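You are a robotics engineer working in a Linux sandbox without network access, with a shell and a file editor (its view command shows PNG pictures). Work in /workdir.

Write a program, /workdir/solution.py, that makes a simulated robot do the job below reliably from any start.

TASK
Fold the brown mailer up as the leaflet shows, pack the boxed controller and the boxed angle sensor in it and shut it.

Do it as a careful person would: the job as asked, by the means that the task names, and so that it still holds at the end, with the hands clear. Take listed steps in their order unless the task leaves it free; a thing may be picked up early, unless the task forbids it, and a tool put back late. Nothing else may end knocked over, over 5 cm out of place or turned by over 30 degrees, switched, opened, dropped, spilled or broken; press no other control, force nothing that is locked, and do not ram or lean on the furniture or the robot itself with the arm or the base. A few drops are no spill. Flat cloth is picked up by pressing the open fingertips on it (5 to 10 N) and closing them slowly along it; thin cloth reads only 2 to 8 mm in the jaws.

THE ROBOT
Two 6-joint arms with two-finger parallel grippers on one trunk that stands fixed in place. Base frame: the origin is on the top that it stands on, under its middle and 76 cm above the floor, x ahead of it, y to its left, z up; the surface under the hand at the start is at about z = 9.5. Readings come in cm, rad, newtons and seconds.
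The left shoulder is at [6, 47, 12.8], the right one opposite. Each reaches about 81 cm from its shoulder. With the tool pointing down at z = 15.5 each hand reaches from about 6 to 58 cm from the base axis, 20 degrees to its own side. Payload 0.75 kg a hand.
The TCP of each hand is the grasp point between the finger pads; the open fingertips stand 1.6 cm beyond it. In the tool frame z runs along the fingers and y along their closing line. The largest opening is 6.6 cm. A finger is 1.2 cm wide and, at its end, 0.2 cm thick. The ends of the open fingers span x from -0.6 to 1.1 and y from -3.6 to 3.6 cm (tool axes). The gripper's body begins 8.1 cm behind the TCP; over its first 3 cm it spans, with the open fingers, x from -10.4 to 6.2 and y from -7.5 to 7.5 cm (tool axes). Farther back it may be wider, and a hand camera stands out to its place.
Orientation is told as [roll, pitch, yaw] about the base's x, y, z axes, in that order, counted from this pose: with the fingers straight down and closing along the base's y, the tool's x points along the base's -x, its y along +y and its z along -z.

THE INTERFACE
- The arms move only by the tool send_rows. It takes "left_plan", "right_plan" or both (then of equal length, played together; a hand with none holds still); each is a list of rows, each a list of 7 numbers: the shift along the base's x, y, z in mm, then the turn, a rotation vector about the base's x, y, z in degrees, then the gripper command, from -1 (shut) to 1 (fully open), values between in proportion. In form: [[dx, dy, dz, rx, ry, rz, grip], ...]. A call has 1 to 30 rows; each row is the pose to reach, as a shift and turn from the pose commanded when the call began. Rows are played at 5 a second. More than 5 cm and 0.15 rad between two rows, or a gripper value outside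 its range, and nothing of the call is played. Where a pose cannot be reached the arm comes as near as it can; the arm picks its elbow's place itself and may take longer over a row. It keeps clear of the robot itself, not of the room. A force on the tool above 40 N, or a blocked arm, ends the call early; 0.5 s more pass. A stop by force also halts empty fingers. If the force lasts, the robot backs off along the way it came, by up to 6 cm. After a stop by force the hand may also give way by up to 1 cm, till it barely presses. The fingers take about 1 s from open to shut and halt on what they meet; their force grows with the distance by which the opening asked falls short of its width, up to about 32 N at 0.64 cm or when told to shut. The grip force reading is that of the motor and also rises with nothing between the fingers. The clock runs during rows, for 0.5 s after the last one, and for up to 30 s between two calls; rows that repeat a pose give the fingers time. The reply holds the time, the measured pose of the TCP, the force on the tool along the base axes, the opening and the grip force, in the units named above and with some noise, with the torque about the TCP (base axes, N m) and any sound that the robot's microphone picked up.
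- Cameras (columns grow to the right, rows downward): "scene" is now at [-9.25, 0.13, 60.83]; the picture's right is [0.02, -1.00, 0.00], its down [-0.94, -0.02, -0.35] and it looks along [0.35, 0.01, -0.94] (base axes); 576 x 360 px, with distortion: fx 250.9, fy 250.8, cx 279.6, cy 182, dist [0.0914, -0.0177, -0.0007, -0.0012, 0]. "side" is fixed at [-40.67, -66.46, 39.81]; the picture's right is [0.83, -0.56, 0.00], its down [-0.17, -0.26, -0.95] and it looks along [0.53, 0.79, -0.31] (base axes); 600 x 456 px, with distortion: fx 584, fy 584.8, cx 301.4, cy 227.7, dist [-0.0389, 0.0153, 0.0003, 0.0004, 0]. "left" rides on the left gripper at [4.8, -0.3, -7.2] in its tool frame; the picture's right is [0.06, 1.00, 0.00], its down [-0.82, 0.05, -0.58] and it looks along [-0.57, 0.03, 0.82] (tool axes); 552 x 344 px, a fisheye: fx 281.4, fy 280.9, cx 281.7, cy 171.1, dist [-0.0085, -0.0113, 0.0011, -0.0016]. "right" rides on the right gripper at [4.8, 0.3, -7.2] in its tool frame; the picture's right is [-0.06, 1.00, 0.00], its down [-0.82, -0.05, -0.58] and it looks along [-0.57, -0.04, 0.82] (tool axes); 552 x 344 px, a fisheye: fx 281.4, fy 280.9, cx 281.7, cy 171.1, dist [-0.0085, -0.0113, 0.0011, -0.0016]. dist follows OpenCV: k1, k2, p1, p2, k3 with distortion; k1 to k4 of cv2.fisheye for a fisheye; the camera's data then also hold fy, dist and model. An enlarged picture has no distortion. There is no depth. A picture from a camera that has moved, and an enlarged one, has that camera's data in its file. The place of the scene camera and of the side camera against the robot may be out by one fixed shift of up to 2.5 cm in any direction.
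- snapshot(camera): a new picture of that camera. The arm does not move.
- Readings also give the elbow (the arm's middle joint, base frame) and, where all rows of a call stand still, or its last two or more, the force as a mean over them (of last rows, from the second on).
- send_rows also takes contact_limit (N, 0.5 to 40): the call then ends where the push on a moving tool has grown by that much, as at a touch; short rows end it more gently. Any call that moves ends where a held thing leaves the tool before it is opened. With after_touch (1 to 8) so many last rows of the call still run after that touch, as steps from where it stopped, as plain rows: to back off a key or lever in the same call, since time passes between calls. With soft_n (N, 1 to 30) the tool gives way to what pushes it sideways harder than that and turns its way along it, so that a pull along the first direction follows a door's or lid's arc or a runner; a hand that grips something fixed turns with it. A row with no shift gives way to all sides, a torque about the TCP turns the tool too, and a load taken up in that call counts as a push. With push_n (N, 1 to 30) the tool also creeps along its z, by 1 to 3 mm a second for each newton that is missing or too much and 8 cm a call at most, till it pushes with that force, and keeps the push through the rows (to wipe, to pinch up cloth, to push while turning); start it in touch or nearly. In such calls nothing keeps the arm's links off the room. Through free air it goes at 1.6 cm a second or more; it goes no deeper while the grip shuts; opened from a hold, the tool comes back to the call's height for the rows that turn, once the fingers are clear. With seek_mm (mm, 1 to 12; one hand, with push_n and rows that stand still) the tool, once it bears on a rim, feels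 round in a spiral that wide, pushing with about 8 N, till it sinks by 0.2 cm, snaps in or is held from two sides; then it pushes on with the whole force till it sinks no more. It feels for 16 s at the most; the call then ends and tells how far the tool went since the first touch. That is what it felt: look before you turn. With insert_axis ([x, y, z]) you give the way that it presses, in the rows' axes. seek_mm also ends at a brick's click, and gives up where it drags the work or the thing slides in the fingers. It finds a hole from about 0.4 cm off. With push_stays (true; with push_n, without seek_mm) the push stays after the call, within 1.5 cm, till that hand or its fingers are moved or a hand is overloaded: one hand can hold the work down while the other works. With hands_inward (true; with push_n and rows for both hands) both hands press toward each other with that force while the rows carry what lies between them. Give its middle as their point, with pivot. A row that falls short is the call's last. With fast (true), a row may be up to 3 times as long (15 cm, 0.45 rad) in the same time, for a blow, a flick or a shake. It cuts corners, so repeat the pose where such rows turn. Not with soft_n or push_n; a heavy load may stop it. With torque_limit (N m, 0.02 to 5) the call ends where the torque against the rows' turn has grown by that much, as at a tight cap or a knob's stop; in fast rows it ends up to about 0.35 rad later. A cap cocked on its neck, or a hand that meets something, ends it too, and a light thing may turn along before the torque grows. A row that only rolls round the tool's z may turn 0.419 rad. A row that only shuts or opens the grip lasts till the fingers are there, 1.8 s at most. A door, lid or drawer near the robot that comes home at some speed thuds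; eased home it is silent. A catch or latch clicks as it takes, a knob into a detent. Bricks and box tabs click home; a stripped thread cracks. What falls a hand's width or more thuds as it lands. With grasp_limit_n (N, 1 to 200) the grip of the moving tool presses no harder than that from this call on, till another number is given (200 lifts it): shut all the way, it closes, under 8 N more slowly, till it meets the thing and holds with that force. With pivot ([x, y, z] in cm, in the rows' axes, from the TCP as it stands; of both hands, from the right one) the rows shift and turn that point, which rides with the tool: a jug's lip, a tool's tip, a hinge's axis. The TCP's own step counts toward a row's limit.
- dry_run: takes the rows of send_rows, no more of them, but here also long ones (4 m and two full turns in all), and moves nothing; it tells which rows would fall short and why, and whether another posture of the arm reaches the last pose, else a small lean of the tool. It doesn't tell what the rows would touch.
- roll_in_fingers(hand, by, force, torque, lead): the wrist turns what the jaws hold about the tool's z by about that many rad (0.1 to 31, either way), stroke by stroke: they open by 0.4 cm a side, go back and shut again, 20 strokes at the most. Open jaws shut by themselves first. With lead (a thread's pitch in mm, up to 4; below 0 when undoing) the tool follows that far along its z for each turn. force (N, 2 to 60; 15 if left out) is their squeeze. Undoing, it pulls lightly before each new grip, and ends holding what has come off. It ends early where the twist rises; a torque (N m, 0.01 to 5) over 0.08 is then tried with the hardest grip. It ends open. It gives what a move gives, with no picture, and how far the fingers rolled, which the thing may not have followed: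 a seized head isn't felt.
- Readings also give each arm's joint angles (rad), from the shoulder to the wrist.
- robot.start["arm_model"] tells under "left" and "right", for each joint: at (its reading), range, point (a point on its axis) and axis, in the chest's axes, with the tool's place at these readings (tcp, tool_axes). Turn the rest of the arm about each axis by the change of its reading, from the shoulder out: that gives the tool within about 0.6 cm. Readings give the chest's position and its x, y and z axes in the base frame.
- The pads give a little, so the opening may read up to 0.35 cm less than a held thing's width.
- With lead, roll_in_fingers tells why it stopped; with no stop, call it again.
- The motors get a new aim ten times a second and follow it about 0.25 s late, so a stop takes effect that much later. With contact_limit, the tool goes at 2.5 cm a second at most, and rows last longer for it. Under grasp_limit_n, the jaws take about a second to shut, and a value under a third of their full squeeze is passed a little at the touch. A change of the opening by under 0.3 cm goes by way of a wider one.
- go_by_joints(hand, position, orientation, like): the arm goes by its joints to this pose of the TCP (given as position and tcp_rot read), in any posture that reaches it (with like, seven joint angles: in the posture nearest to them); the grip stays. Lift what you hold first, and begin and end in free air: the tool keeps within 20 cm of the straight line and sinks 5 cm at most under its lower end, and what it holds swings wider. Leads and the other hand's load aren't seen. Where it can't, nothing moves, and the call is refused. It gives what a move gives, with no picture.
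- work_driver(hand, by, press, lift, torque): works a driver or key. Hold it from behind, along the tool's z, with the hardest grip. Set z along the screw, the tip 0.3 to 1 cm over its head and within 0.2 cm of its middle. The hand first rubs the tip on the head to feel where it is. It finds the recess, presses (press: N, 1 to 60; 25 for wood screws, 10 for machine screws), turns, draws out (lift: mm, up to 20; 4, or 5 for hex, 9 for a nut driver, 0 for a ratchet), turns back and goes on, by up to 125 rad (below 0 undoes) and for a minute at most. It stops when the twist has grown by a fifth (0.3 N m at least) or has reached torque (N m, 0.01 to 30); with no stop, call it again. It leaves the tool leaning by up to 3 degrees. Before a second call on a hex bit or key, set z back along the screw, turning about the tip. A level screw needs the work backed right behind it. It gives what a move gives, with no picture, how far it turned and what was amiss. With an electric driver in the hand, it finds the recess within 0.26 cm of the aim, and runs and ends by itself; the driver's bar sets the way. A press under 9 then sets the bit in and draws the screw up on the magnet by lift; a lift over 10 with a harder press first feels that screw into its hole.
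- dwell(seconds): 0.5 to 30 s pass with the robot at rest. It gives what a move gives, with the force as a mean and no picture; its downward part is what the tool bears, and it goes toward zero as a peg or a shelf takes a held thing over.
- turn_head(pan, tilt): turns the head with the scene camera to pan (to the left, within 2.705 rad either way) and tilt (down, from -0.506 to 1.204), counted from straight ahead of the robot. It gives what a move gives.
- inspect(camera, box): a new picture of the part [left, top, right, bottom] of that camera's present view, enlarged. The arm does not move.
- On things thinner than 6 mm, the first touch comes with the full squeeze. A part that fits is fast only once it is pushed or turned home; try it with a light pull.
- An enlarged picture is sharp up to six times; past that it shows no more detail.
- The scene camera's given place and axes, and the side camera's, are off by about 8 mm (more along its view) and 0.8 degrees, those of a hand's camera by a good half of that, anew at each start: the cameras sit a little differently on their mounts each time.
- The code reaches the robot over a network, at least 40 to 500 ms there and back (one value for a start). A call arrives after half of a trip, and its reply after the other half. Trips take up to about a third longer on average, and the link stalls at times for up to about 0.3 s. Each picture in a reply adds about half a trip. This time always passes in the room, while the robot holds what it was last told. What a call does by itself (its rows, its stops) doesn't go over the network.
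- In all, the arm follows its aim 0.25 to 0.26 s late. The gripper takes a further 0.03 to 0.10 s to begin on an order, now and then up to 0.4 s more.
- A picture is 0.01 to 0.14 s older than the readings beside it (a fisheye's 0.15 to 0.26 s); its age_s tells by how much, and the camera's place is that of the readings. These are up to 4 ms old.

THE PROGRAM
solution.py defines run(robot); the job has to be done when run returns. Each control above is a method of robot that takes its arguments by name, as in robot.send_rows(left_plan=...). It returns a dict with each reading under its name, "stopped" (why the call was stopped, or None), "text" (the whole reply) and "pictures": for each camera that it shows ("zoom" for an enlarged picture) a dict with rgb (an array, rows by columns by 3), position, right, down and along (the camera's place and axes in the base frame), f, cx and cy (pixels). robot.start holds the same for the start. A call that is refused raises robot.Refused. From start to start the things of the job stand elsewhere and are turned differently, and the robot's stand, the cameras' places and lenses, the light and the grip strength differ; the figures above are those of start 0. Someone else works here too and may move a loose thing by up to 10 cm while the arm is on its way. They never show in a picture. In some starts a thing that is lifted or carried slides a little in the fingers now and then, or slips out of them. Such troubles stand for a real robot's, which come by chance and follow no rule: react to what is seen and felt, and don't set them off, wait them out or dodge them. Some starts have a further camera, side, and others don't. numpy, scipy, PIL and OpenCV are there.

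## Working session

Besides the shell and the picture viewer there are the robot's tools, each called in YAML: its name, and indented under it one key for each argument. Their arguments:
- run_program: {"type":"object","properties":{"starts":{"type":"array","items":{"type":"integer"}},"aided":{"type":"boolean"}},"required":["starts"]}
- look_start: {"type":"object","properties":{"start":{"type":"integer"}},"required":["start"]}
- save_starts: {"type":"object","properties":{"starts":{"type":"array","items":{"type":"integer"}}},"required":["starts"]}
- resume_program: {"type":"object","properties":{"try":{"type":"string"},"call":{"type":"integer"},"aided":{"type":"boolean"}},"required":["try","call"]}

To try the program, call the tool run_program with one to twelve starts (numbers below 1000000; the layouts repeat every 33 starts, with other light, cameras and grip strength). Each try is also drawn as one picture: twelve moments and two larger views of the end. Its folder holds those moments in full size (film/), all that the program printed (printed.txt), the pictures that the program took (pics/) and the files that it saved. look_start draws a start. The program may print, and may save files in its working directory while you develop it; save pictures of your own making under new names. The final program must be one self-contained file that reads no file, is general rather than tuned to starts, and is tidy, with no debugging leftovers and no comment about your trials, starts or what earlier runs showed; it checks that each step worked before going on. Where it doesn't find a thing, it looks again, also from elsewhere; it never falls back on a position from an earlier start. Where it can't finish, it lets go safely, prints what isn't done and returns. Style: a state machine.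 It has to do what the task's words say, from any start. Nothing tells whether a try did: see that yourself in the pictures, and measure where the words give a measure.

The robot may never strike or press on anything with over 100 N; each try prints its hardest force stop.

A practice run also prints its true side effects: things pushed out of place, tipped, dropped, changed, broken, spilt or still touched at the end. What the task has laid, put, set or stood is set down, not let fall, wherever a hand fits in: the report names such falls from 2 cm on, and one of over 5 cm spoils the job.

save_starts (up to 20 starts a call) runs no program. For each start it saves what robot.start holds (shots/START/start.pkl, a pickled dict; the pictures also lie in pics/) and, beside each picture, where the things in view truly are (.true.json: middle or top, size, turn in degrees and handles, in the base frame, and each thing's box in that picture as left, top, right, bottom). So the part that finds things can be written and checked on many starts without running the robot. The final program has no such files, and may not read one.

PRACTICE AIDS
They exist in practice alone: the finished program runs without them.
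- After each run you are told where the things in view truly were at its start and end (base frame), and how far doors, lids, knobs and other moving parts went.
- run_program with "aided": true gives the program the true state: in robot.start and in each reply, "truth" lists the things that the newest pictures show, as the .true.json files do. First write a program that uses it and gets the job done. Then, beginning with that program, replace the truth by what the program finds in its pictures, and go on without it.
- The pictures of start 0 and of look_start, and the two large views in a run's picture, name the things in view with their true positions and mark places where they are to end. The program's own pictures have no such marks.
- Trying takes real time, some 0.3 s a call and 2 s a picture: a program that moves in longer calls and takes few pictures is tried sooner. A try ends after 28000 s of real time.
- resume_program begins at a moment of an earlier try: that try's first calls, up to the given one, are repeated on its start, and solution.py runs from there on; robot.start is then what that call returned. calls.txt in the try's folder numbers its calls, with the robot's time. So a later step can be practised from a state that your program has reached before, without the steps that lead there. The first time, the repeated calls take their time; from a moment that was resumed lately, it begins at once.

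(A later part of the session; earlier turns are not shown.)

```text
truly, at the start (base frame, cm): brown mailer middle [4.6, 16.1, 0.1], turned -112.0 degrees; boxed controller middle [12.2, -30.9, 1.4], turned -172.0 degrees; brown mailer inside top [5.0, 16.0, 0.3], turned -112.0 degrees; boxed angle sensor middle [11.0, -22.2, 1.4], turned -172.0 degrees; black battery lead middle [35.1, -22.7, 13.5]; loose-ended white wire middle [35.4, -27.4, 12.0]; thin red wire middle [37.2, -27.9, 11.8]; blue controller board middle [41.9, -24.5, 14.4], turned 57.0 degrees; yellow lamp wire middle [44.4, -21.8, 13.5]; short white wire middle [39.5, -29.8, 12.5]; long blue wire middle [38.6, -30.7, 12.2]; grey usb plug middle [42.6, -19.5, 11.7], turned 75.0 degrees; yellow pointer middle [33.7, -34.0, 14.1], turned to 97.0 degrees (shut 0.0, open 140.0); red crocodile clip middle [35.9, -7.8, 20.3], turned -85.0 degrees; thin black wire middle [40.8, -31.9, 12.8]; white wire loop at the dial middle [39.1, -31.2, 11.6]
truly, at the end (base frame, cm): brown mailer middle [13.3, 15.6, 0.1], turned 167.0 degrees; boxed controller middle [9.9, 15.7, 1.3], turned 81.0 degrees; brown mailer inside top [13.2, 15.2, 0.3], turned 167.0 degrees; boxed angle sensor middle [16.0, 14.3, 1.2], turned 78.0 degrees; red motor switch middle [23.8, -21.0, 11.8], turned to 12.0 degrees (shut -12.0, open 12.0); black switch box middle [23.8, -21.0, 10.5], turned -90.0 degrees; red battery lead middle [29.3, -5.0, 12.0]; red crocodile clip middle [35.9, -7.8, 20.3], turned -85.0 degrees; black battery lead middle [35.1, -22.7, 13.5]; brown mailer front wall middle [14.4, 20.6, 3.2], turned to 84.7 degrees (shut 90.0, open 0.0); red supply lead middle [25.0, -35.0, 10.1]; brown mailer tuck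 flap middle [14.3, 20.1, 3.1], turned to 88.0 degrees (shut 90.0, open 0.0); brown mailer lid middle [13.3, 15.6, 6.2], turned to 91.4 degrees (shut 90.0, open 0.0); grey spares tray middle [11.6, -26.7, 0.5], turned -172.0 degrees; brown mailer left wall top middle [21.1, 13.9, 6.4], turned to 90.5 degrees (shut 90.0, open 0.0); loose-ended white wire middle [35.4, -27.4, 12.0]
truly, parts that move: yellow pointer turns from 0 (shut) to 140 (open) degrees: 97 at the start, 97 to 97 on the way, 97 at the end; red motor switch turns from -12 (shut) to 12 (open) degrees: 12 at the start, 12 to 12 on the way, 12 at the end; brown mailer left inner wall turns from 90 (shut) to 0 (open) degrees: -0 at the start, -0 to 99.5 on the way, 88.8 at the end; brown mailer left wall top turns from 90 (shut) to 0 (open) degrees: -0 at the start, -0.5 to 100.4 on the way, 90.5 at the end; brown mailer left back ear turns from 90 (shut) to 0 (open) degrees: 0 at the start, -52.6 to 154.1 on the way, 89.4 at the end; brown mailer left outer wall turns from 90 (shut) to 0 (open) degrees: -0 at the start, -0.4 to 91.1 on the way, 89.6 at the end; brown mailer back wall turns from 90 (shut) to 0 (open) degrees: -0 at the start, -0 to 158 on the way, 91.2 at the end; brown mailer left front ear turns from 90 (shut) to 0 (open) degrees: -0 at the start, -1.3 to 158.1 on the way, 89.4 at the end
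pick: the fingers came down on the boxed controller
pick: the fingers came down on the boxed controller

start 12: the program ran to its end; ended at 811 s after 355 calls; force stops 0; side effects: none; picture: runs/071_start12/film.png
truly, at the start (base frame, cm): brown mailer middle [6.8, 26.4, 0.1], turned -91.0 degrees; boxed controller middle [0.8, -16.8, 1.4], turned 58.0 degrees; brown mailer inside top [7.2, 26.4, 0.3], turned -91.0 degrees; boxed angle sensor middle [8.1, -21.4, 1.4], turned 58.0 degrees; black test lead middle [26.9, -39.3, 11.1]; black crocodile clip middle [31.7, -34.5, 12.6], turned -90.0 degrees; white sensor cable middle [31.1, -44.7, 11.2]; white motor wire middle [38.4, -41.7, 12.9]; black crocodile clip middle [34.6, -32.1, 13.3], turned -90.0 degrees; yellow motor wire middle [38.8, -42.4, 12.4]; wire-frame motor driver middle [37.6, -36.3, 11.4], turned -90.0 degrees; yellow pointer middle [33.7, -29.0, 14.1], turned to 97.0 degrees (shut 0.0, open 140.0); black sensor wire middle [41.6, -46.9, 15.7]; red supply lead middle [25.0, -30.0, 10.1]; motor rig middle [40.3, -31.4, 20.3], turned -90.0 degrees; tyre dial middle [34.0, -28.7, 11.9], turned -90.0 degrees
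truly, at the end (base frame, cm): brown mailer middle [13.4, 15.3, 0.1], turned 169.0 degrees; boxed controller middle [10.2, 15.7, 1.3], turned -95.0 degrees; brown mailer inside top [13.3, 14.9, 0.3], turned 169.0 degrees; boxed angle sensor middle [16.3, 14.3, 1.2], turned -101.0 degrees; red motor switch middle [23.8, -16.0, 11.8], turned to 12.0 degrees (shut -12.0, open 12.0); black switch box middle [23.8, -16.0, 10.5], turned -90.0 degrees; red supply lead middle [25.0, -30.0, 10.1]; black battery lead middle [35.1, -17.7, 13.5]; loose-ended white wire middle [35.4, -22.4, 12.0]; yellow pointer middle [33.7, -29.0, 14.1], turned to 97.0 degrees (shut 0.0, open 140.0); brown mailer front wall middle [14.5, 20.3, 3.2], turned to 84.5 degrees (shut 90.0, open 0.0); brown mailer tuck flap middle [14.4, 19.9, 3.2], turned to 88.5 degrees (shut 90.0, open 0.0); brown mailer lid middle [13.4, 15.3, 6.2], turned to 90.9 degrees (shut 90.0, open 0.0); red battery lead middle [29.3, 0.0, 12.0]; grey spares tray middle [4.3, -19.0, 0.5], turned 58.0 degrees; red crocodile clip middle [35.9, -2.8, 20.3], turned -85.0 degrees
truly, parts that move: yellow pointer turns from 0 (shut) to 140 (open) degrees: 97 at the start, 97 to 97 on the way, 97 at the end; red motor switch turns from -12 (shut) to 12 (open) degrees: 12 at the start, 12 to 12 on the way, 12 at the end; brown mailer back wall turns from 90 (shut) to 0 (open) degrees: -0 at the start, -0 to 160.7 on the way, 91.2 at the end; brown mailer lid turns from 90 (shut) to 0 (open) degrees: -0 at the start, -2.8 to 90.9 on the way, 90.9 at the end; brown mailer left back ear turns from 90 (shut) to 0 (open) degrees: 0 at the start, -62 to 164.5 on the way, 89.4 at the end; brown mailer left lid wing turns from 90 (shut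) to 0 (open) degrees: 0 at the start, 0 to 172 on the way, 93.9 at the end; brown mailer left outer wall turns from 90 (shut) to 0 (open) degrees: -0 at the start, -0.3 to 91.8 on the way, 89.6 at the end; brown mailer front wall turns from 90 (shut) to 0 (open) degrees: 0 at the start, 0 to 98 on the way, 84.5 at the end

start 13: the program ran to its end; ended at 757 s after 364 calls; force stops 0; side effects: none; picture: runs/071_start13/film.png
truly, at the start (base frame, cm): brown mailer middle [3.3, 18.7, 0.1], turned -83.0 degrees; boxed controller middle [1.1, -24.3, 1.4], turned 152.0 degrees; brown mailer inside top [3.7, 18.7, 0.3], turned -83.0 degrees; boxed angle sensor middle [5.2, -16.6, 1.4], turned 152.0 degrees; black test lead middle [26.9, -39.3, 11.1]; white sensor cable middle [31.1, -44.7, 11.2]; black crocodile clip middle [31.7, -34.5, 12.6], turned -90.0 degrees; white motor wire middle [38.4, -41.7, 12.9]; black crocodile clip middle [34.6, -32.1, 13.3], turned -90.0 degrees; yellow motor wire middle [38.8, -42.4, 12.4]; wire-frame motor driver middle [37.6, -36.3, 11.4], turned -90.0 degrees; yellow pointer middle [33.7, -29.0, 14.1], turned to 97.0 degrees (shut 0.0, open 140.0); black sensor wire middle [41.6, -46.9, 15.7]; motor rig middle [40.3, -31.4, 20.3], turned -90.0 degrees; red supply lead middle [25.0, -30.0, 10.1]; tyre dial middle [34.0, -28.7, 11.9], turned -90.0 degrees
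truly, at the end (base frame, cm): brown mailer middle [14.3, 15.6, 0.1], turned 167.0 degrees; boxed controller middle [10.6, 15.8, 1.3], turned 82.0 degrees; brown mailer inside top [14.2, 15.2, 0.3], turned 167.0 degrees; boxed angle sensor middle [16.9, 14.4, 1.2], turned 79.0 degrees; red motor switch middle [23.8, -16.0, 11.8], turned to 12.0 degrees (shut -12.0, open 12.0); black switch box middle [23.8, -16.0, 10.5], turned -90.0 degrees; red supply lead middle [25.0, -30.0, 10.1]; black battery lead middle [35.1, -17.7, 13.5]; loose-ended white wire middle [35.4, -22.4, 12.0]; yellow pointer middle [33.7, -29.0, 14.1], turned to 97.0 degrees (shut 0.0, open 140.0); brown mailer front wall middle [15.4, 20.6, 3.2], turned to 85.1 degrees (shut 90.0, open 0.0); brown mailer tuck flap middle [15.3, 20.1, 3.1], turned to 87.4 degrees (shut 90.0, open 0.0); brown mailer lid middle [14.3, 15.5, 6.2], turned to 92.0 degrees (shut 90.0, open 0.0); red battery lead middle [29.3, 0.0, 12.0]; brown mailer left wall top middle [22.1, 13.8, 6.4], turned to 91.9 degrees (shut 90.0, open 0.0); red crocodile clip middle [35.9, -2.8, 20.3], turned -85.0 degrees
truly, parts that move: yellow pointer turns from 0 (shut) to 140 (open) degrees: 97 at the start, 97 to 97 on the way, 97 at the end; red motor switch turns from -12 (shut) to 12 (open) degrees: 12 at the start, 12 to 12 on the way, 12 at the end; brown mailer left lid wing turns from 90 (shut) to 0 (open) degrees: 0 at the start, 0 to 172 on the way, 93.6 at the end; brown mailer left back ear turns from 90 (shut) to 0 (open) degrees: 0 at the start, -48.6 to 156.4 on the way, 89.4 at the end; brown mailer back wall turns from 90 (shut) to 0 (open) degrees: -0 at the start, -0.1 to 157.3 on the way, 90.7 at the end; brown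 mailer left outer wall turns from 90 (shut) to 0 (open) degrees: -0 at the start, -0.1 to 91.1 on the way, 89.6 at the end; brown mailer left wall top turns from 90 (shut) to 0 (open) degrees: -0 at the start, -0.5 to 98.8 on the way, 91.9 at the end; brown mailer lid turns from 90 (shut) to 0 (open) degrees: -0 at the start, -1.8 to 92.9 on the way, 92 at the end

start 14: the program ran to its end; ended at 800 s after 359 calls; force stops 0; side effects: none; picture: runs/071_start14/film.png
truly, at the start (base frame, cm): brown mailer middle [3.6, 21.0, 0.1], turned -82.0 degrees; boxed controller middle [15.9, -22.3, 1.4], turned -25.0 degrees; brown mailer inside top [4.0, 21.0, 0.3], turned -82.0 degrees; boxed angle sensor middle [12.2, -30.2, 1.4], turned -25.0 degrees; red crocodile clip middle [40.9, -7.8, 20.3], turned -85.0 degrees; red battery lead middle [34.3, -5.0, 12.0]; lead battery middle [44.3, -8.1, 14.9], turned -85.0 degrees; mailer leaflet middle [48.5, 32.4, 13.3], turned -95.0 degrees; red motor switch middle [28.8, -21.0, 11.8], turned to 12.0 degrees (shut -12.0, open 12.0); black battery lead middle [40.1, -22.7, 13.5]; black switch box middle [28.8, -21.0, 10.5], turned -90.0 degrees; grey usb cable middle [49.0, -1.1, 4.1]; grey usb plug middle [47.6, -19.5, 11.7], turned 75.0 degrees; blue controller board middle [46.9, -24.5, 14.4], turned 57.0 degrees; loose-ended white wire middle [40.4, -27.4, 12.0]; thin red wire middle [42.2, -27.9, 11.8]
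truly, at the end (base frame, cm): brown mailer middle [13.8, 15.7, 0.1], turned 167.0 degrees; boxed controller middle [10.3, 15.9, 1.3], turned -101.0 degrees; brown mailer inside top [13.7, 15.3, 0.3], turned 167.0 degrees; boxed angle sensor middle [16.5, 14.4, 1.2], turned -102.0 degrees; red motor switch middle [28.8, -21.0, 11.8], turned to 12.0 degrees (shut -12.0, open 12.0); black switch box middle [28.8, -21.0, 10.5], turned -90.0 degrees; brown mailer front wall middle [15.0, 20.8, 3.2], turned to 83.7 degrees (shut 90.0, open 0.0); brown mailer tuck flap middle [14.9, 20.3, 3.3], turned to 88.7 degrees (shut 90.0, open 0.0); brown mailer lid middle [13.8, 15.7, 6.2], turned to 90.7 degrees (shut 90.0, open 0.0); grey spares tray middle [14.1, -26.1, 0.5], turned -25.0 degrees; brown mailer left wall top middle [21.5, 13.9, 6.4], turned to 89.0 degrees (shut 90.0, open 0.0); red battery lead middle [34.3, -5.0, 12.0]; brown mailer left front ear middle [22.2, 16.9, 3.3], turned to 89.4 degrees (shut 90.0, open 0.0); brown mailer right wall top middle [6.1, 17.6, 6.4], turned to 92.0 degrees (shut 90.0, open 0.0); red supply lead middle [30.0, -35.0, 10.1]; brown mailer left lid wing middle [20.7, 14.0, 3.9], turned to 93.3 degrees (shut 90.0, open 0.0)
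truly, parts that move: red motor switch turns from -12 (shut) to 12 (open) degrees: 12 at the start, 12 to 12 on the way, 12 at the end; brown mailer right lid wing turns from 90 (shut) to 0 (open) degrees: 0 at the start, 0 to 172 on the way, 92.1 at the end; brown mailer tuck flap turns from 90 (shut) to 0 (open) degrees: -0 at the start, -2 to 117.2 on the way, 88.7 at the end; brown mailer left lid wing turns from 90 (shut) to 0 (open) degrees: 0 at the start, 0 to 172 on the way, 93.3 at the end; brown mailer lid turns from 90 (shut) to 0 (open) degrees: -0 at the start, -1.7 to 90.7 on the way, 90.7 at the end; brown mailer left back ear turns from 90 (shut) to 0 (open) degrees: 0 at the start, -54.6 to 159.9 on the way, 89.4 at the end; brown mailer back wall turns from 90 (shut) to 0 (open) degrees: -0 at the start, -0 to 158.6 on the way, 91.2 at the end; brown mailer left outer wall turns from 90 (shut) to 0 (open) degrees: -0 at the start, -0 to 91.7 on the way, 89.6 at the end

start 15: the program ran to its end; ended at 744 s after 360 calls; force stops 0; side effects: none; picture: runs/071_start15/film.png
truly, at the start (base frame, cm): brown mailer middle [5.7, 24.4, 0.1], turned -67.0 degrees; boxed controller middle [9.8, -17.3, 1.4], turned 30.0 degrees; brown mailer inside top [6.0, 24.6, 0.3], turned -67.0 degrees; boxed angle sensor middle [14.2, -24.8, 1.4], turned 30.0 degrees; red crocodile clip middle [35.9, -2.8, 20.3], turned -85.0 degrees; red battery lead middle [29.3, 0.0, 12.0]; lead battery middle [39.3, -3.1, 14.9], turned -85.0 degrees; red motor switch middle [23.8, -16.0, 11.8], turned to 12.0 degrees (shut -12.0, open 12.0); black switch box middle [23.8, -16.0, 10.5], turned -90.0 degrees; black battery lead middle [35.1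, -17.7, 13.5]; grey usb cable middle [44.0, 3.9, 4.1]; grey usb plug middle [42.6, -14.5, 11.7], turned 75.0 degrees; mailer leaflet middle [43.8, 37.8, 13.3], turned -96.0 degrees; blue controller board middle [41.9, -19.5, 14.4], turned 57.0 degrees; loose-ended white wire middle [35.4, -22.4, 12.0]; brown mailer right inner wall middle [12.8, 7.8, 0.1], turned to -0.0 degrees (shut 90.0, open 0.0)
truly, at the end (base frame, cm): brown mailer middle [14.4, 16.0, 0.1], turned 167.0 degrees; boxed controller middle [11.4, 16.4, 1.3], turned -98.0 degrees; brown mailer inside top [14.3, 15.6, 0.3], turned 167.0 degrees; boxed angle sensor middle [17.4, 15.1, 1.2], turned -102.0 degrees; red motor switch middle [23.8, -16.0, 11.8], turned to 12.0 degrees (shut -12.0, open 12.0); black switch box middle [23.8, -16.0, 10.5], turned -90.0 degrees; red supply lead middle [25.0, -30.0, 10.1]; black battery lead middle [35.1, -17.7, 13.5]; grey spares tray middle [11.9, -20.9, 0.5], turned 30.0 degrees; brown mailer front wall middle [15.6, 21.0, 3.2], turned to 84.1 degrees (shut 90.0, open 0.0); yellow pointer middle [33.7, -29.0, 14.1], turned to 97.0 degrees (shut 0.0, open 140.0); loose-ended white wire middle [35.4, -22.4, 12.0]; brown mailer tuck flap middle [15.5, 20.5, 3.1], turned to 87.2 degrees (shut 90.0, open 0.0); brown mailer lid middle [14.4, 15.9, 6.2], turned to 92.2 degrees (shut 90.0, open 0.0); brown mailer left wall top middle [22.2, 14.2, 6.4], turned to 88.7 degrees (shut 90.0, open 0.0); red battery lead middle [29.3, 0.0, 12.0]
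truly, parts that move: red motor switch turns from -12 (shut) to 12 (open) degrees: 12 at the start, 12 to 12 on the way, 12 at the end; brown mailer right inner wall turns from 90 (shut) to 0 (open) degrees: -0 at the start, -0.9 to 109.6 on the way, 86.2 at the end; brown mailer right wall top turns from 90 (shut) to 0 (open) degrees: -0 at the start, -1.4 to 96.3 on the way, 93.2 at the end; brown mailer right outer wall turns from 90 (shut) to 0 (open) degrees: -0 at the start, -5.3 to 90.4 on the way, 89.6 at the end; brown mailer right back ear turns from 90 (shut) to 0 (open) degrees: 0 at the start, -53 to 159 on the way, 89.4 at the end; yellow pointer turns from 0 (shut) to 140 (open) degrees: 97 at the start, 97 to 97 on the way, 97 at the end; brown mailer lid turns from 90 (shut) to 0 (open) degrees: -0 at the start, -1.7 to 93.3 on the way, 92.2 at the end; brown mailer back wall turns from 90 (shut) to 0 (open) degrees: -0 at the start, -0.1 to 158.7 on the way, 90.5 at the end

start 16: the program ran to its end; ended at 801 s after 366 calls; force stops 0; side effects: none; picture: runs/071_start16/film.png
truly, at the start (base frame, cm): brown mailer middle [9.5, 17.4, 0.1], turned -93.0 degrees; boxed controller middle [17.2, -18.3, 1.4], turned -99.0 degrees; brown mailer inside top [9.9, 17.4, 0.3], turned -93.0 degrees; boxed angle sensor middle [8.6, -16.9, 1.4], turned -99.0 degrees; red battery lead middle [34.3, -5.0, 12.0]; red crocodile clip middle [40.9, -7.8, 20.3], turned -85.0 degrees; lead battery middle [44.3, -8.1, 14.9], turned -85.0 degrees; brown mailer right lid wing middle [24.9, 7.1, 0.1], turned to 0.0 degrees (shut 90.0, open 0.0); red motor switch middle [28.8, -21.0, 11.8], turned to 12.0 degrees (shut -12.0, open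 12.0); black switch box middle [28.8, -21.0, 10.5], turned -90.0 degrees; brown mailer right back ear middle [16.9, 7.0, 0.1], turned to 0.0 degrees (shut 90.0, open 0.0); black battery lead middle [40.1, -22.7, 13.5]; grey usb cable middle [49.0, -1.1, 4.1]; brown mailer tuck flap middle [32.9, 16.3, 0.1], turned to -0.0 degrees (shut 90.0, open 0.0); brown mailer lid middle [25.4, 16.6, 0.1], turned to -0.0 degrees (shut 90.0, open 0.0); grey usb plug middle [47.6, -19.4, 11.7], turned 75.0 degrees
truly, at the end (base frame, cm): brown mailer middle [13.6, 16.4, 0.1], turned 169.0 degrees; boxed controller middle [10.4, 16.6, 1.3], turned 84.0 degrees; brown mailer inside top [13.5, 16.0, 0.3], turned 169.0 degrees; boxed angle sensor middle [16.5, 15.3, 1.2], turned -102.0 degrees; red motor switch middle [28.8, -21.0, 11.8], turned to 12.0 degrees (shut -12.0, open 12.0); black switch box middle [28.8, -21.0, 10.5], turned -90.0 degrees; grey spares tray middle [13.0, -17.6, 0.5], turned -99.0 degrees; brown mailer front wall middle [14.5, 21.4, 3.2], turned to 84.2 degrees (shut 90.0, open 0.0); brown mailer lid middle [13.6, 16.4, 6.2], turned to 90.4 degrees (shut 90.0, open 0.0); brown mailer tuck flap middle [14.4, 21.0, 3.3], turned to 89.0 degrees (shut 90.0, open 0.0); brown mailer left wall top middle [21.4, 14.9, 6.4], turned to 88.1 degrees (shut 90.0, open 0.0); red battery lead middle [34.3, -5.0, 12.0]; brown mailer left front ear middle [21.9, 17.9, 3.3], turned to 89.4 degrees (shut 90.0, open 0.0); brown mailer right wall top middle [5.8, 17.8, 6.4], turned to 93.9 degrees (shut 90.0, open 0.0); brown mailer left lid wing middle [20.5, 15.0, 4.0], turned to 94.1 degrees (shut 90.0, open 0.0); brown mailer right front ear middle [6.3, 20.8, 3.3],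 turned to 89.4 degrees (shut 90.0, open 0.0)
truly, parts that move: brown mailer right lid wing turns from 90 (shut) to 0 (open) degrees: 0 at the start, 0 to 172 on the way, 92.2 at the end; red motor switch turns from -12 (shut) to 12 (open) degrees: 12 at the start, 12 to 12 on the way, 12 at the end; brown mailer right back ear turns from 90 (shut) to 0 (open) degrees: 0 at the start, -50.1 to 161.2 on the way, 89.4 at the end; brown mailer tuck flap turns from 90 (shut) to 0 (open) degrees: -0 at the start, -2 to 116.6 on the way, 89 at the end; brown mailer lid turns from 90 (shut) to 0 (open) degrees: -0 at the start, -1.3 to 90.4 on the way, 90.4 at the end; brown mailer right inner wall turns from 90 (shut) to 0 (open) degrees: -0 at the start, -0.9 to 110.1 on the way, 85.5 at the end; brown mailer right wall top turns from 90 (shut) to 0 (open) degrees: -0 at the start, -1.2 to 98.5 on the way, 93.9 at the end; brown mailer right outer wall turns from 90 (shut) to 0 (open) degrees: -0 at the start, -5.3 to 90.4 on the way, 89.6 at the end

start 17: the program ran to its end; ended at 73 s after 65 calls; force stops 0; side effects: none; picture: runs/071_start17/film.png
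truly, at the start (base frame, cm): brown mailer middle [15.8, 29.0, 0.1], turned -46.0 degrees; boxed controller middle [14.2, -20.7, 1.4], turned -61.0 degrees; brown mailer inside top [16.1, 29.2, 0.3], turned -46.0 degrees; boxed angle sensor middle [6.5, -24.8, 1.4], turned -61.0 degrees; white motor wire middle [43.4, -46.7, 12.9]; yellow motor wire middle [43.8, -47.4, 12.4]; black sensor wire middle [46.6, -51.9, 15.7]; white sensor cable middle [36.1, -49.7, 11.2]; motor rig middle [45.3, -36.4, 20.3], turned -90.0 degrees; black crocodile clip middle [36.7, -39.5, 12.6], turned -90.0 degrees; wire-frame motor driver middle [42.6, -41.3, 11.4], turned -90.0 degrees; black crocodile clip middle [39.6, -37.1, 13.3], turned -90.0 degrees; black test lead middle [31.9, -44.3, 11.1]; yellow pointer middle [38.7, -34.0, 14.1], turned to 97.0 degrees (shut 0.0, open 140.0); long rod middle [46.8, -52.4, 32.3], turned to 97.0 degrees (shut 0.0, open 97.0); tyre dial middle [39.0, -33.7, 11.9], turned -90.0 degrees
truly, at the end (base frame, cm): brown mailer middle [15.8, 29.0, 0.1], turned -46.0 degrees; boxed controller middle [14.2, -20.7, 1.4], turned -61.0 degrees; brown mailer inside top [16.1, 29.2, 0.3], turned -46.0 degrees; boxed angle sensor middle [6.5, -24.8, 1.4], turned -61.0 degrees; red motor switch middle [28.8, -21.0, 11.8], turned to 12.0 degrees (shut -12.0, open 12.0); black switch box middle [28.8, -21.0, 10.5], turned -90.0 degrees; grey spares tray middle [10.5, -22.7, 0.5], turned -61.0 degrees; red battery lead middle [34.3, -5.0, 12.0]; brown mailer back wall middle [21.6, 34.5, 0.1], turned to -0.0 degrees (shut 90.0, open 0.0); red supply lead middle [30.0, -35.0, 10.1]; brown mailer front wall middle [10.1, 23.5, 0.1], turned to 0.0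 degrees (shut 90.0, open 0.0); brown mailer right back ear middle [28.4, 27.1, 0.1], turned to 0.0 degrees (shut 90.0, open 0.0); brown mailer right outer wall middle [23.7, 20.8, 0.1], turned to -0.0 degrees (shut 90.0, open 0.0); red crocodile clip middle [40.9, -7.8, 20.3], turned -85.0 degrees; black battery lead middle [40.1, -22.7, 13.5]; brown mailer left back ear middle [14.5, 41.6, 0.1], turned to 0.0 degrees (shut 90.0, open 0.0)
truly, parts that move: yellow pointer turns from 0 (shut) to 140 (open) degrees: 97 at the start, 97 to 97 on the way, 97 at the end; long rod turns from 0 (shut) to 97 (open) degrees: 97 at the start, 97 to 97 on the way, 97 at the end; red motor switch turns from -12 (shut) to 12 (open) degrees: 12 at the start, 12 to 12 on the way, 12 at the end; brown mailer back wall turns from 90 (shut) to 0 (open) degrees: -0 at the start, -0 to -0 on the way, -0 at the end; brown mailer right back ear turns from 90 (shut) to 0 (open) degrees: 0 at the start, 0 to 0 on the way, 0 at the end; brown mailer right outer wall turns from 90 (shut) to 0 (open) degrees: -0 at the start, -0 to -0 on the way, -0 at the end; brown mailer front wall turns from 90 (shut) to 0 (open) degrees: 0 at the start, 0 to 0 on the way, 0 at the end; brown mailer left back ear turns from 90 (shut) to 0 (open) degrees: 0 at the start, 0 to 0 on the way, 0 at the end
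survey: the flat blank is not to be found
survey: the flat blank is not to be found
survey: the flat blank is not to be found
survey: the flat blank is not to be found
survey: the flat blank is not to be found
survey: the flat blank is not to be found
Not done: find the mailer, fold the front wall, fold the back wall, fold the side walls, pack both boxed parts, fold the wings and the tuck flap, shut the lid

start 19: the program ran to its end; ended at 700 s after 354 calls; force stops 0; side effects: none; picture: runs/071_start19/film.png
truly, at the start (base frame, cm): brown mailer middle [0.9, 15.8, 0.1], turned -67.0 degrees; boxed controller middle [2.6, -15.7, 1.4], turned -12.0 degrees; brown mailer inside top [1.3, 16.0, 0.3], turned -67.0 degrees; boxed angle sensor middle [0.8, -24.2, 1.4], turned -12.0 degrees; black test lead middle [26.9, -39.3, 11.1]; white sensor cable middle [31.1, -44.7, 11.2]; black crocodile clip middle [31.7, -34.5, 12.6], turned -90.0 degrees; white motor wire middle [38.4, -41.7, 12.9]; black crocodile clip middle [34.6, -32.1, 13.3], turned -90.0 degrees; yellow motor wire middle [38.8, -42.4, 12.4]; wire-frame motor driver middle [37.6, -36.3, 11.4], turned -90.0 degrees; yellow pointer middle [33.7, -29.0, 14.1], turned to 97.0 degrees (shut 0.0, open 140.0); black sensor wire middle [41.6, -46.9, 15.7]; motor rig middle [40.3, -31.4, 20.3], turned -90.0 degrees; red supply lead middle [25.0, -30.0, 10.1]; tyre dial middle [34.0, -28.7, 11.9], turned -90.0 degrees
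truly, at the end (base frame, cm): brown mailer middle [13.9, 15.7, 0.1], turned 167.0 degrees; boxed controller middle [10.9, 15.9, 1.3], turned 81.0 degrees; brown mailer inside top [13.8, 15.4, 0.3], turned 167.0 degrees; boxed angle sensor middle [16.8, 14.8, 1.2], turned -103.0 degrees; red motor switch middle [23.8, -16.0, 11.8], turned to 12.0 degrees (shut -12.0, open 12.0); black switch box middle [23.8, -16.0, 10.5], turned -90.0 degrees; red supply lead middle [25.0, -30.0, 10.1]; black battery lead middle [35.1, -17.7, 13.5]; loose-ended white wire middle [35.4, -22.4, 12.0]; yellow pointer middle [33.7, -29.0, 14.1], turned to 97.0 degrees (shut 0.0, open 140.0); brown mailer front wall middle [15.0, 20.8, 3.2], turned to 84.2 degrees (shut 90.0, open 0.0); brown mailer tuck flap middle [14.9, 20.3, 3.4], turned to 89.6 degrees (shut 90.0, open 0.0); brown mailer lid middle [13.9, 15.7, 6.3], turned to 89.7 degrees (shut 90.0, open 0.0); red battery lead middle [29.3, 0.0, 12.0]; brown mailer left wall top middle [21.6, 14.0, 6.4], turned to 82.1 degrees (shut 90.0, open 0.0); red crocodile clip middle [35.9, -2.8, 20.3], turned -85.0 degrees
truly, parts that move: yellow pointer turns from 0 (shut) to 140 (open) degrees: 97 at the start, 97 to 97 on the way, 97 at the end; red motor switch turns from -12 (shut) to 12 (open) degrees: 12 at the start, 12 to 12 on the way, 12 at the end; brown mailer tuck flap turns from 90 (shut) to 0 (open) degrees: -0 at the start, -3.6 to 109.4 on the way, 89.6 at the end; brown mailer left lid wing turns from 90 (shut) to 0 (open) degrees: 0 at the start, 0 to 172 on the way, 91.3 at the end; brown mailer lid turns from 90 (shut) to 0 (open) degrees: -0 at the start, -1.4 to 89.7 on the way, 89.7 at the end; brown mailer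 left back ear turns from 90 (shut) to 0 (open) degrees: 0 at the start, -46.7 to 158.7 on the way, 89.4 at the end; brown mailer back wall turns from 90 (shut) to 0 (open) degrees: -0 at the start, -0 to 156.9 on the way, 91.2 at the end; brown mailer left outer wall turns from 90 (shut) to 0 (open) degrees: -0 at the start, -0.2 to 91.4 on the way, 89.6 at the end

start 26: the program ran to its end; ended at 728 s after 355 calls; force stops 0; side effects: none; picture: runs/071_start26/film.png
truly, at the start (base frame, cm): brown mailer middle [11.0, 20.7, 0.1], turned -52.0 degrees; boxed controller middle [1.9, -17.8, 1.4], turned 102.0 degrees; brown mailer inside top [11.3, 21.0, 0.3], turned -52.0 degrees; boxed angle sensor middle [10.4, -15.9, 1.4], turned 102.0 degrees; red battery lead middle [34.3, -5.0, 12.0]; red crocodile clip middle [40.9, -7.8, 20.3], turned -85.0 degrees; lead battery middle [44.3, -8.1, 14.9], turned -85.0 degrees; brown mailer right inner wall middle [22.2, 6.5, 0.1], turned to -0.0 degrees (shut 90.0, open 0.0); brown mailer right wall top middle [20.1, 9.1, 0.1], turned to -0.0 degrees (shut 90.0, open 0.0); red motor switch middle [28.8, -21.0, 11.8], turned to 12.0 degrees (shut -12.0, open 12.0); black switch box middle [28.8, -21.0, 10.5], turned -90.0 degrees; brown mailer right outer wall middle [18.0, 11.8, 0.1], turned to -0.0 degrees (shut 90.0, open 0.0); grey usb cable middle [49.0, -1.1, 4.1]; brown mailer right back ear middle [23.4, 17.6, 0.1], turned to 0.0 degrees (shut 90.0, open 0.0); brown mailer right front ear middle [11.0, 8.0, 0.1], turned to -0.0 degrees (shut 90.0, open 0.0); black battery lead middle [40.1, -22.7, 13.5]
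truly, at the end (base frame, cm): brown mailer middle [13.6, 15.1, 0.1], turned 164.0 degrees; boxed controller middle [10.1, 15.5, 1.3], turned 79.0 degrees; brown mailer inside top [13.5, 14.7, 0.3], turned 164.0 degrees; boxed angle sensor middle [16.3, 14.1, 1.2], turned 75.0 degrees; red motor switch middle [28.8, -21.0, 11.8], turned to 12.0 degrees (shut -12.0, open 12.0); black switch box middle [28.8, -21.0, 10.5], turned -90.0 degrees; grey spares tray middle [6.0, -16.9, 0.5], turned 102.0 degrees; brown mailer front wall middle [15.0, 20.0, 3.2], turned to 84.7 degrees (shut 90.0, open 0.0); brown mailer tuck flap middle [14.9, 19.6, 3.1], turned to 88.1 degrees (shut 90.0, open 0.0); brown mailer lid middle [13.6, 15.1, 6.2], turned to 91.4 degrees (shut 90.0, open 0.0); brown mailer left wall top middle [21.3, 12.9, 6.4], turned to 91.7 degrees (shut 90.0, open 0.0); red battery lead middle [34.3, -5.0, 12.0]; brown mailer right wall top middle [6.0, 17.2, 6.4], turned to 93.2 degrees (shut 90.0, open 0.0); brown mailer left front ear middle [22.1, 15.8, 3.3], turned to 89.4 degrees (shut 90.0, open 0.0); brown mailer right front ear middle [6.8, 20.1, 3.3], turned to 89.4 degrees (shut 90.0, open 0.0); brown mailer left lid wing middle [20.5, 13.0, 3.9], turned to 91.5 degrees (shut 90.0, open 0.0)
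truly, parts that move: brown mailer right inner wall turns from 90 (shut) to 0 (open) degrees: -0 at the start, -0 to 109.2 on the way, 86.1 at the end; brown mailer right wall top turns from 90 (shut) to 0 (open) degrees: -0 at the start, -0 to 97.2 on the way, 93.2 at the end; red motor switch turns from -12 (shut) to 12 (open) degrees: 12 at the start, 12 to 12 on the way, 12 at the end; brown mailer right outer wall turns from 90 (shut) to 0 (open) degrees: -0 at the start, -0 to 90.4 on the way, 89.6 at the end; brown mailer right back ear turns from 90 (shut) to 0 (open) degrees: 0 at the start, -51.6 to 164.1 on the way, 89.4 at the end; brown mailer right front ear turns from 90 (shut) to 0 (open) degrees: -0 at the start, -0.7 to 162.6 on the way, 89.4 at the end; brown mailer front wall turns from 90 (shut) to 0 (open) degrees: 0 at the start, 0 to 98 on the way, 84.7 at the end; brown mailer right lid wing turns from 90 (shut) to 0 (open) degrees: 0 at the start, 0 to 172 on the way, 92.8 at the end
```

```bash
cd /workdir; python3 dev/sum.py 71
```

```text
071_start0 744 #352 END done cpu 1237 minshare 0.78 err 0.4 d d FW65/65 BW91/90 e e BW87/87 sq0.78 clk e e clk sq0.8 c(1.1,0.2,90) room c(2.9,0.6,95) c(2.8,0.7,95) a(-3.1,0.3,90) TF47/45 s L92/90BW89/91
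    roll_side: 292 #129 TEXT ['stopped in row 7 (left hand): the held thing left the tool; the commanded pose is now the measured one']
    roll_side: 441 #200 TEXT ['stopped in row 7 (left hand): the held thing left the tool; the commanded pose is now the measured one']
071_start10 852 #416 END done cpu 1350 minshare 0.12 err 1.6 d d d FW70/70 BW93/91 e e BW88/89 clk sq0.73 e e sq0.77 clk c(1.0,0.3,-89) room c(2.8,0.4,-89) c(3.2,0.7,-86) a(-2.9,0.6,-89) TF47/46 s L92/91BW88/91
    roll_side: 316 #143 TEXT ['stopped in row 7 (left hand): the held thing left the tool; the commanded pose is now the measured one']
    roll_side: 470 #213 TEXT ['stopped in row 7 (left hand): the held thing left the tool; the commanded pose is now the measured one']
    pick: 536 #248 TEXT ["right hand out of reach, approached as far as the arm can: row 4 (row 4: the arm would meet the robot's 
    pick: 536 #248 FAILED pick the fingers came down on the boxed controller
    pick: 568 #270 TEXT ["right hand out of reach, approached as far as the arm can: row 4 (row 4: the arm would meet the robot's 
    pick: 568 #270 FAILED pick the fingers came down on the boxed controller
    pick: 601 #292 TEXT ["right hand out of reach, approached as far as the arm can: row 4 (row 4: the arm would meet the robot's 
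071_start12 810 #355 END done cpu 1364 minshare 0.72 err 0.8 d d FW67/67 BW94/93 e e BW87/88 clk sq0.75 e e sq0.74 clk c(1.3,-0.3,91) room c(3.0,0.0,95) c(3.1,0.0,96) a(-2.8,0.1,90) TF46/45 s L92/91BW88/91
    roll_side: 317 #132 TEXT ['stopped in row 7 (left hand): the held thing left the tool; the commanded pose is now the measured one']
    roll_side: 472 #198 TEXT ['stopped in row 7 (left hand): the held thing left the tool; the commanded pose is now the measured one']
071_start13 756 #364 END done cpu 1271 minshare 0.75 err 0.7 d d FW70/70 BW92/90 e e BW87/87 sq0.76 clk e e sq0.75 clk c(1.2,0.2,-91) room c(3.0,0.5,-87) c(3.4,0.7,-85) a(-2.8,0.5,-88) TF46/45 s s s s L92/92BW88/91
    roll_side: 297 #133 TEXT ['stopped in row 7 (left hand): the held thing left the tool; the commanded pose is now the measured one']
    roll_side: 450 #206 TEXT ['stopped in row 7 (left hand): the held thing left the tool; the commanded pose is now the measured one']
071_start14 800 #359 END done cpu 1339 minshare 0.73 err 0.4 d d FW65/65 BW92/92 e e BW87/87 sq0.74 clk e e sq0.69 clk c(1.1,0.1,90) room c(2.8,0.4,90) c(3.3,0.6,92) a(-2.8,0.5,90) TF46/45 s L90/91BW88/91
    roll_side: 309 #130 TEXT ['stopped in row 7 (left hand): the held thing left the tool; the commanded pose is now the measured one']
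    roll_side: 469 #202 TEXT ['stopped in row 7 (left hand): the held thing left the tool; the commanded pose is now the measured one']
071_start15 744 #360 END done cpu 1288 minshare 0.79 err 0.5 d d FW56/56 BW92/91 e e BW86/87 sq0.75 clk e e sq0.74 clk c(1.3,-0.0,91) room c(3.0,0.3,95) c(2.9,0.3,95) a(-3.0,0.2,91) TF46/45 s s s s L90/92BW88/90
    roll_side: 286 #131 TEXT ['stopped in row 7 (left hand): the held thing left the tool; the commanded pose is now the measured one']
    roll_side: 433 #200 TEXT ['stopped in row 7 (left hand): the held thing left the tool; the commanded pose is now the measured one']
071_start16 801 #366 END done cpu 1351 minshare 0.04 err 4.8 d d d FW60/60 BW92/91 e e BW87/88 clk sq0.74 e e sq0.74 clk c(1.4,0.0,-90) room c(3.0,0.4,-85) c(3.0,0.4,-86) a(-2.9,0.4,89) TF46/45 s s L92/90BW88/91
    roll_side: 328 #141 TEXT ['stopped in row 7 (left hand): the held thing left the tool; the commanded pose is now the measured one']
    roll_side: 478 #207 TEXT ['stopped in row 7 (left hand): the held thing left the tool; the commanded pose is now the measured one']
071_start17 72 #65 END done cpu 111 minshare 1.00 err 0.0 
    survey: 7 #7 FAILED survey the flat blank is not to be found
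    survey: 19 #17 FAILED survey the flat blank is not to be found
    survey: 30 #27 FAILED survey the flat blank is not to be found
    survey: 40 #37 FAILED survey the flat blank is not to be found
    survey: 51 #47 FAILED survey the flat blank is not to be found
    survey: 62 #57 FAILED survey the flat blank is not to be found
071_start19 700 #354 END done cpu 1193 minshare 0.81 err 0.4 d d FW64/64 BW91/89 e e BW86/87 sq0.74 clk e e sq0.75 clk c(1.1,0.1,-90) room c(2.8,0.5,-86) c(2.8,0.5,-85) a(-2.9,0.2,90) TF46/45 s L90/90BW88/91
    roll_side: 277 #130 TEXT ['stopped in row 7 (left hand): the held thing left the tool; the commanded pose is now the measured one']
    roll_side: 416 #199 TEXT ['stopped in row 7 (left hand): the held thing left the tool; the commanded pose is now the measured one']
071_start26 728 #355 END done cpu 1230 minshare 0.74 err 0.5 d d FW65/65 BW91/90 e e BW87/88 sq0.76 clk e e sq0.72 clk c(0.9,0.1,-90) room c(3.0,0.5,-86) c(3.3,0.7,-84) a(-2.7,0.2,-89) TF47/45 s L92/91BW88/91
071_start7 760 #387 END done cpu 1264 minshare 0.78 err 0.6 d d d FW66/66 BW92/91 e e BW86/87 sq0.71 clk e e sq0.77 clk c(1.0,-0.1,90) room c(3.0,0.5,96) c(3.1,0.5,96) a(-2.8,0.3,90) TF46/45 s L89/91BW88/91
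    roll_side: 294 #139 TEXT ['stopped in row 7 (left hand): the held thing left the tool; the commanded pose is now the measured one']
    roll_side: 440 #208 TEXT ['stopped in row 7 (left hand): the held thing left the tool; the commanded pose is now the measured one']
    pick: 559 #277 FAILED pick the right hand has not got the boxed angle sensor
071_start9 955 #459 END done cpu 1576 minshare 0.73 err 0.9 d d FW65/66 BW92/92 e e BW86/87 sq0.72 clk e e sq0.76 clk c(1.5,0.9,90) room c(3.0,0.8,93) c(3.1,0.7,93) a(-2.9,0.6,91) TF45/44 s s L83/80BW88/91 s L92/91BW88/91
    roll_side: 434 #192 FAILED roll_side  row 9 (left hand):  at 44 N 
    roll_side: 488 #218 FAILED roll_side  row 9 (left hand):  at 53 N 
    roll_side: 542 #244 FAILED roll_side  row 9 (left hand):  at 47 N 
    roll_side: 608 #276 TEXT ['stopped in row 7 (left hand): the held thing left the tool; the commanded pose is now the measured one']
    press_lid: 916 #435 FAILED press_lid the lid does not stay shut
```

```bash
cd /workdir && F='s/LFE.*LIW [0-9/]*//'; echo == 9; awk '/STATE hold_for_side/{c++} c>=2{n++; print; if(n>33) exit}' runs/071_start9/log.txt | cut -c1-200 | sed "$F"; echo == 7; grep -B9 -A12 "FAILED pick" runs/071_start7/log.txt | cut -c1-200| sed "$F"; echo == 16; sed -n '/STATE bring_to_edge/,/STATE raise_front/p' runs/071_start16/log.txt | cut -c1-200; echo == 10; awk '/STATE pick/{c++} c>=1{n++; print; if(n>7) exit}' runs/071_start10/log.txt | cut -c1-260; ls runs/071_start17/pics | head -4
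```

```text
== 9
354 #156 STATE hold_for_side
360 #159   look 254 0.95 at [11.04 10.1   0.1 ] yaw 152.8 err [ 0.54 -0.1   0.  ] -1.2 tilt 0 FW 87/88 BW 86/85  RBE -22
365 #161   hold r tip [18.77  8.14  2.42] err [-0.23 -0.12 -0.63] rot [-0.64  0.25  0.17] F [ 0.3 -1.1  5.1] w 0.66
368 #163   bear r tip [18.16  8.49  2.41] err [0.06 0.44 1.09] rot [ 1.53 -0.23  0.04] F [ 2.7  8.9 16.5] w 0.72
368 #164   look 201 0.96 at [10.42 10.63  0.1 ] yaw 151.8 err [ 0.52 -0.07 -0.  ] -1.2 tilt 0 FW 87/88 BW 86/85  RBE -21/-22
368 #164 STATE fold_ear
383 #169   ear l tip [ 7.83 16.22  1.53] err [ 0.03 -0.08 -0.27] rot [ 0.16 -0.02  0.01] F [-2.4 -3.5 -2.8] w 0.0
386 #172   look 204 0.82 at [10.39 10.6   0.09] yaw 151.5 err [ 0.49 -0.   -0.01] -1.5 tilt 0 FW 87/88 BW 86  RFE 82/82 RBE -22/-22
386 #172 STATE fold_ear
397 #175   ear l tip [4.23 9.57 1.74] err [ 0.02 -0.1  -0.05] rot [ 0.15  0.24 -0.09] F [1.6 4.9 1.7] w 0.0
401 #178   look 197 0.85 at [10.27 10.74  0.1 ] yaw 150.9 err [0.37 0.04 0.  ] -1.1 tilt 0 FW 87/88 BW 86  RFE 82/82 RBE 83/90
401 #178 STATE raise_side
419 #185   up l tip [ 6.85 12.12 13.17] err [-0.17  0.03 -0.01] rot [ 0.08  0.18 -0.24] F [-0.6  3.6  0.8] w 6.62
419 #185   up r tip [18.02  8.26  2.38] err [-0.08  0.22  1.06] rot [ 1.2  -0.12 -0.07] F [-1.5 -8.   7.1] w 0.71
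422 #188   look 315 0.82 at [10.37 10.38  0.1 ] yaw 151.8 err [ 0.57 -0.12  0.  ] -1.2 tilt 0 FW 87/88 BW 86/85  RFE 82 RBE 83 ROW 44
422 #188 STATE straighten_back
422 #188 STATE roll_side
434 #192 TEXT ['stopped in row 9 (left hand): the force on the tool passed its limit at 44 N (the readings are from after the stop); the commanded pose is now the measured one']
434 #192 FAILED roll_side the move was stopped: stopped in row 9 (left hand): the force on the tool passed its limit at 44 N (the readings are from after the stop); the commanded pose is now the measu
434 #192 STATE recover
452 #204   look 251 0.97 at [10.2  10.11  0.1 ] yaw 153.7 err [ 0.5   0.01 -0.  ] -1.3 tilt 0 FW 87/88 BW 86  RFE 82 RBE 83 ROW 50 RIW 17
452 #204 STATE turn_to_side
452 #204 STATE hold_for_side
461 #207   look 254 0.98 at [10.21 10.1   0.1 ] yaw 153.7 err [ 0.51 -0.   -0.  ] -1.3 tilt 0 FW 87/88 BW 86/85  RFE 82 RBE 83 ROW 50 RIW 17
471 #209   hold r tip [18.    8.26  2.67] err [-0.19 -0.12 -0.38] rot [-0.24  0.09  0.12] F [-1.  -2.6  4.1] w 0.79
474 #211   bear r tip [17.96  8.19  1.69] err [-0.17  0.14  0.12] rot [ 0.48 -0.2   0.12] F [ 1.5  6.9 13. ] w 0.71
474 #212   look 189 0.97 at [10.25 10.38  0.1 ] yaw 151.8 err [ 0.55 -0.02 -0.  ] -1.2 tilt 0 FW 87/88 BW 86/85  RFE 82/84 RBE 83/89 ROW 49/47 RIW 17
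474 #212 STATE straighten_back
474 #212 STATE roll_side
488 #218 TEXT ['stopped in row 9 (left hand): the force on the tool passed its limit at 53 N (the readings are from after the stop); the commanded pose is now the measured one']
488 #218 FAILED roll_side the move was stopped: stopped in row 9 (left hand): the force on the tool passed its limit at 53 N (the readings are from after the stop); the commanded pose is now the measu
488 #218 STATE recover
506 #230   look 229 0.98 at [10.25 10.13  0.1 ] yaw 153.6 err [ 0.55 -0.07 -0.  ] -1.4 tilt 0 FW 87/87 BW 86  RFE 82 RBE 83 ROW 51 RIW 21
506 #230 STATE turn_to_side
== 7
542 #268   parcel controller [15.35 13.73  2.2 ] 115.0 0.74
542 #268   true controller [3.  0.5 1.2] 96.0 0
542 #268 STATE pick
542 #269   parcel angle sensor [  4.99 -16.33   2.3 ] -80.0 0.75
542 #269   room [-1.41 -4.08 -0.19  0.54 -1.94 -1.82]
553 #273   dry every row is in reach
553 #274   parcel angle sensor [  5.07 -16.77   2.3 ] -80.0 0.89
557 #276   down r tip [  4.73 -16.36   1.47] err [-0.25 -0.08  0.12] rot [-0.09  0.86  0.1 ] F [-0.5  1.3  1.2] w 6.6
559 #277   gripped r tip [  4.73 -16.45   1.25] err [-0.25 -0.17 -0.1 ] rot [-0.26  0.78 -0.02] F [-0.8  0.6  1.1] w 3.0
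559 #277 FAILED pick the right hand has not got the boxed angle sensor
559 #277 STATE recover
570 #287   look 225 0.99 at [12.58 12.29  0.1 ] yaw 18.8 err [-0.42 -0.01  0.  ] 0.8 tilt 0 FW 86 BW 85/85  RFE 90 RBE 90/89 ROW 90/90 RWT 90/93 RIW 90/87
570 #287 STATE turn_to_pack
570 #287 STATE take_stock
573 #290   look 225 0.99 at [12.59 12.28  0.1 ] yaw 18.8 err [-0.41 -0.02  0.  ] 0.8 tilt 0 FW 86 BW 85/85  RFE 90 RBE 90/89 ROW 90/90 RWT 90/93 RIW 90/87
573 #291   parcel controller [15.35 13.73  2.2 ] 115.0 0.74
573 #291   true controller [3.  0.5 1.2] 96.0 0
573 #291   stock [True]
573 #292   parcel controller [15.35 13.73  2.2 ] 115.0 0.74
573 #292   true controller [3.  0.5 1.2] 96.0 0
573 #292 STATE pick
573 #293   parcel angle sensor [ 11.71 -16.1    2.3 ] -89.0 0.71
== 16
56 #27 STATE bring_to_edge
64 #30   look 370 0.93 at [ 9.64 17.39  0.1 ] yaw -92.8 err [ 0.14 -0.01 -0.  ] 0.2 tilt 0
69 #32   press l tip [13.17 17.18  0.16] err [ 0.04 -0.04  0.21] rot [-0.11 -0.07 -0.17] F [-1.1  2.1 18.7] w 0.02
72 #33   dragged l tip [ 1.98 22.55  0.19] err [ 0.2  -0.19  0.24] rot [-0.25 -0.21 -0.09] F [ 0.7 -3.4  2.1] w 0.02
76 #36   look 12 0.04 at [-1.05 21.31  0.1 ] yaw -93.2 err [-4.75  1.51 -0.  ] -0.2 tilt 0
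76 #38   look 298 0.94 at [ 3.84 19.79  0.1 ] yaw -93.1 err [ 0.14 -0.01 -0.  ] -0.1 tilt 0
76 #38 STATE bring_to_edge
81 #41   look 317 0.95 at [ 3.85 19.78  0.1 ] yaw -93.1 err [ 0.15 -0.02 -0.  ] -0.1 tilt 0
86 #43   press l tip [ 7.45 19.61  0.17] err [0.1  0.01 0.22] rot [ 0.25 -0.05 -0.02] F [ 0.3 -0.1 14.4] w 0.02
88 #44   dragged l tip [ 1.85 22.43  0.18] err [ 0.04 -0.27  0.23] rot [-0.64  0.02 -0.08] F [ 1.5 -4.2  3. ] w 0.02
92 #47   look 295 0.95 at [-0.7  21.92  0.1 ] yaw -94.0 err [ 0.2  -0.08  0.  ] -0.0 tilt 0
92 #47 STATE bring_to_edge
92 #47 STATE raise_front
== 10
516 #236 STATE pick
516 #237   parcel controller [ 12.68 -30.55   2.4 ] -171.0 0.63
516 #237   room [ 2.31 -0.25 -0.55 -2.17 -4.89 -4.77]
527 #241   dry right hand would fall short: row 3 (row 3: the arm would meet the robot's body; short by 1.4 cm and 0.0 rad; no clear posture reaches the last pose from here; it does with the tool turned by [-0.262, -0.035, 0.0] rad about the base axes)
532 #245   dry every row is in reach
532 #246   parcel controller [ 12.45 -30.91   2.4 ] -171.0 0.57
536 #248 TEXT ["right hand out of reach, approached as far as the arm can: row 4 (row 4: the arm would meet the robot's body; short by 0.5 cm and 0.0 rad)"]
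536 #248   down r tip [ 11.14 -31.27   2.24] err [-0.02 -0.16  0.79] rot [-0.46  0.16 -0.14] F [-0.1  0.4  2.1] w 6.57
000_left.json
000_left.png
000_right.json
000_right.png
```

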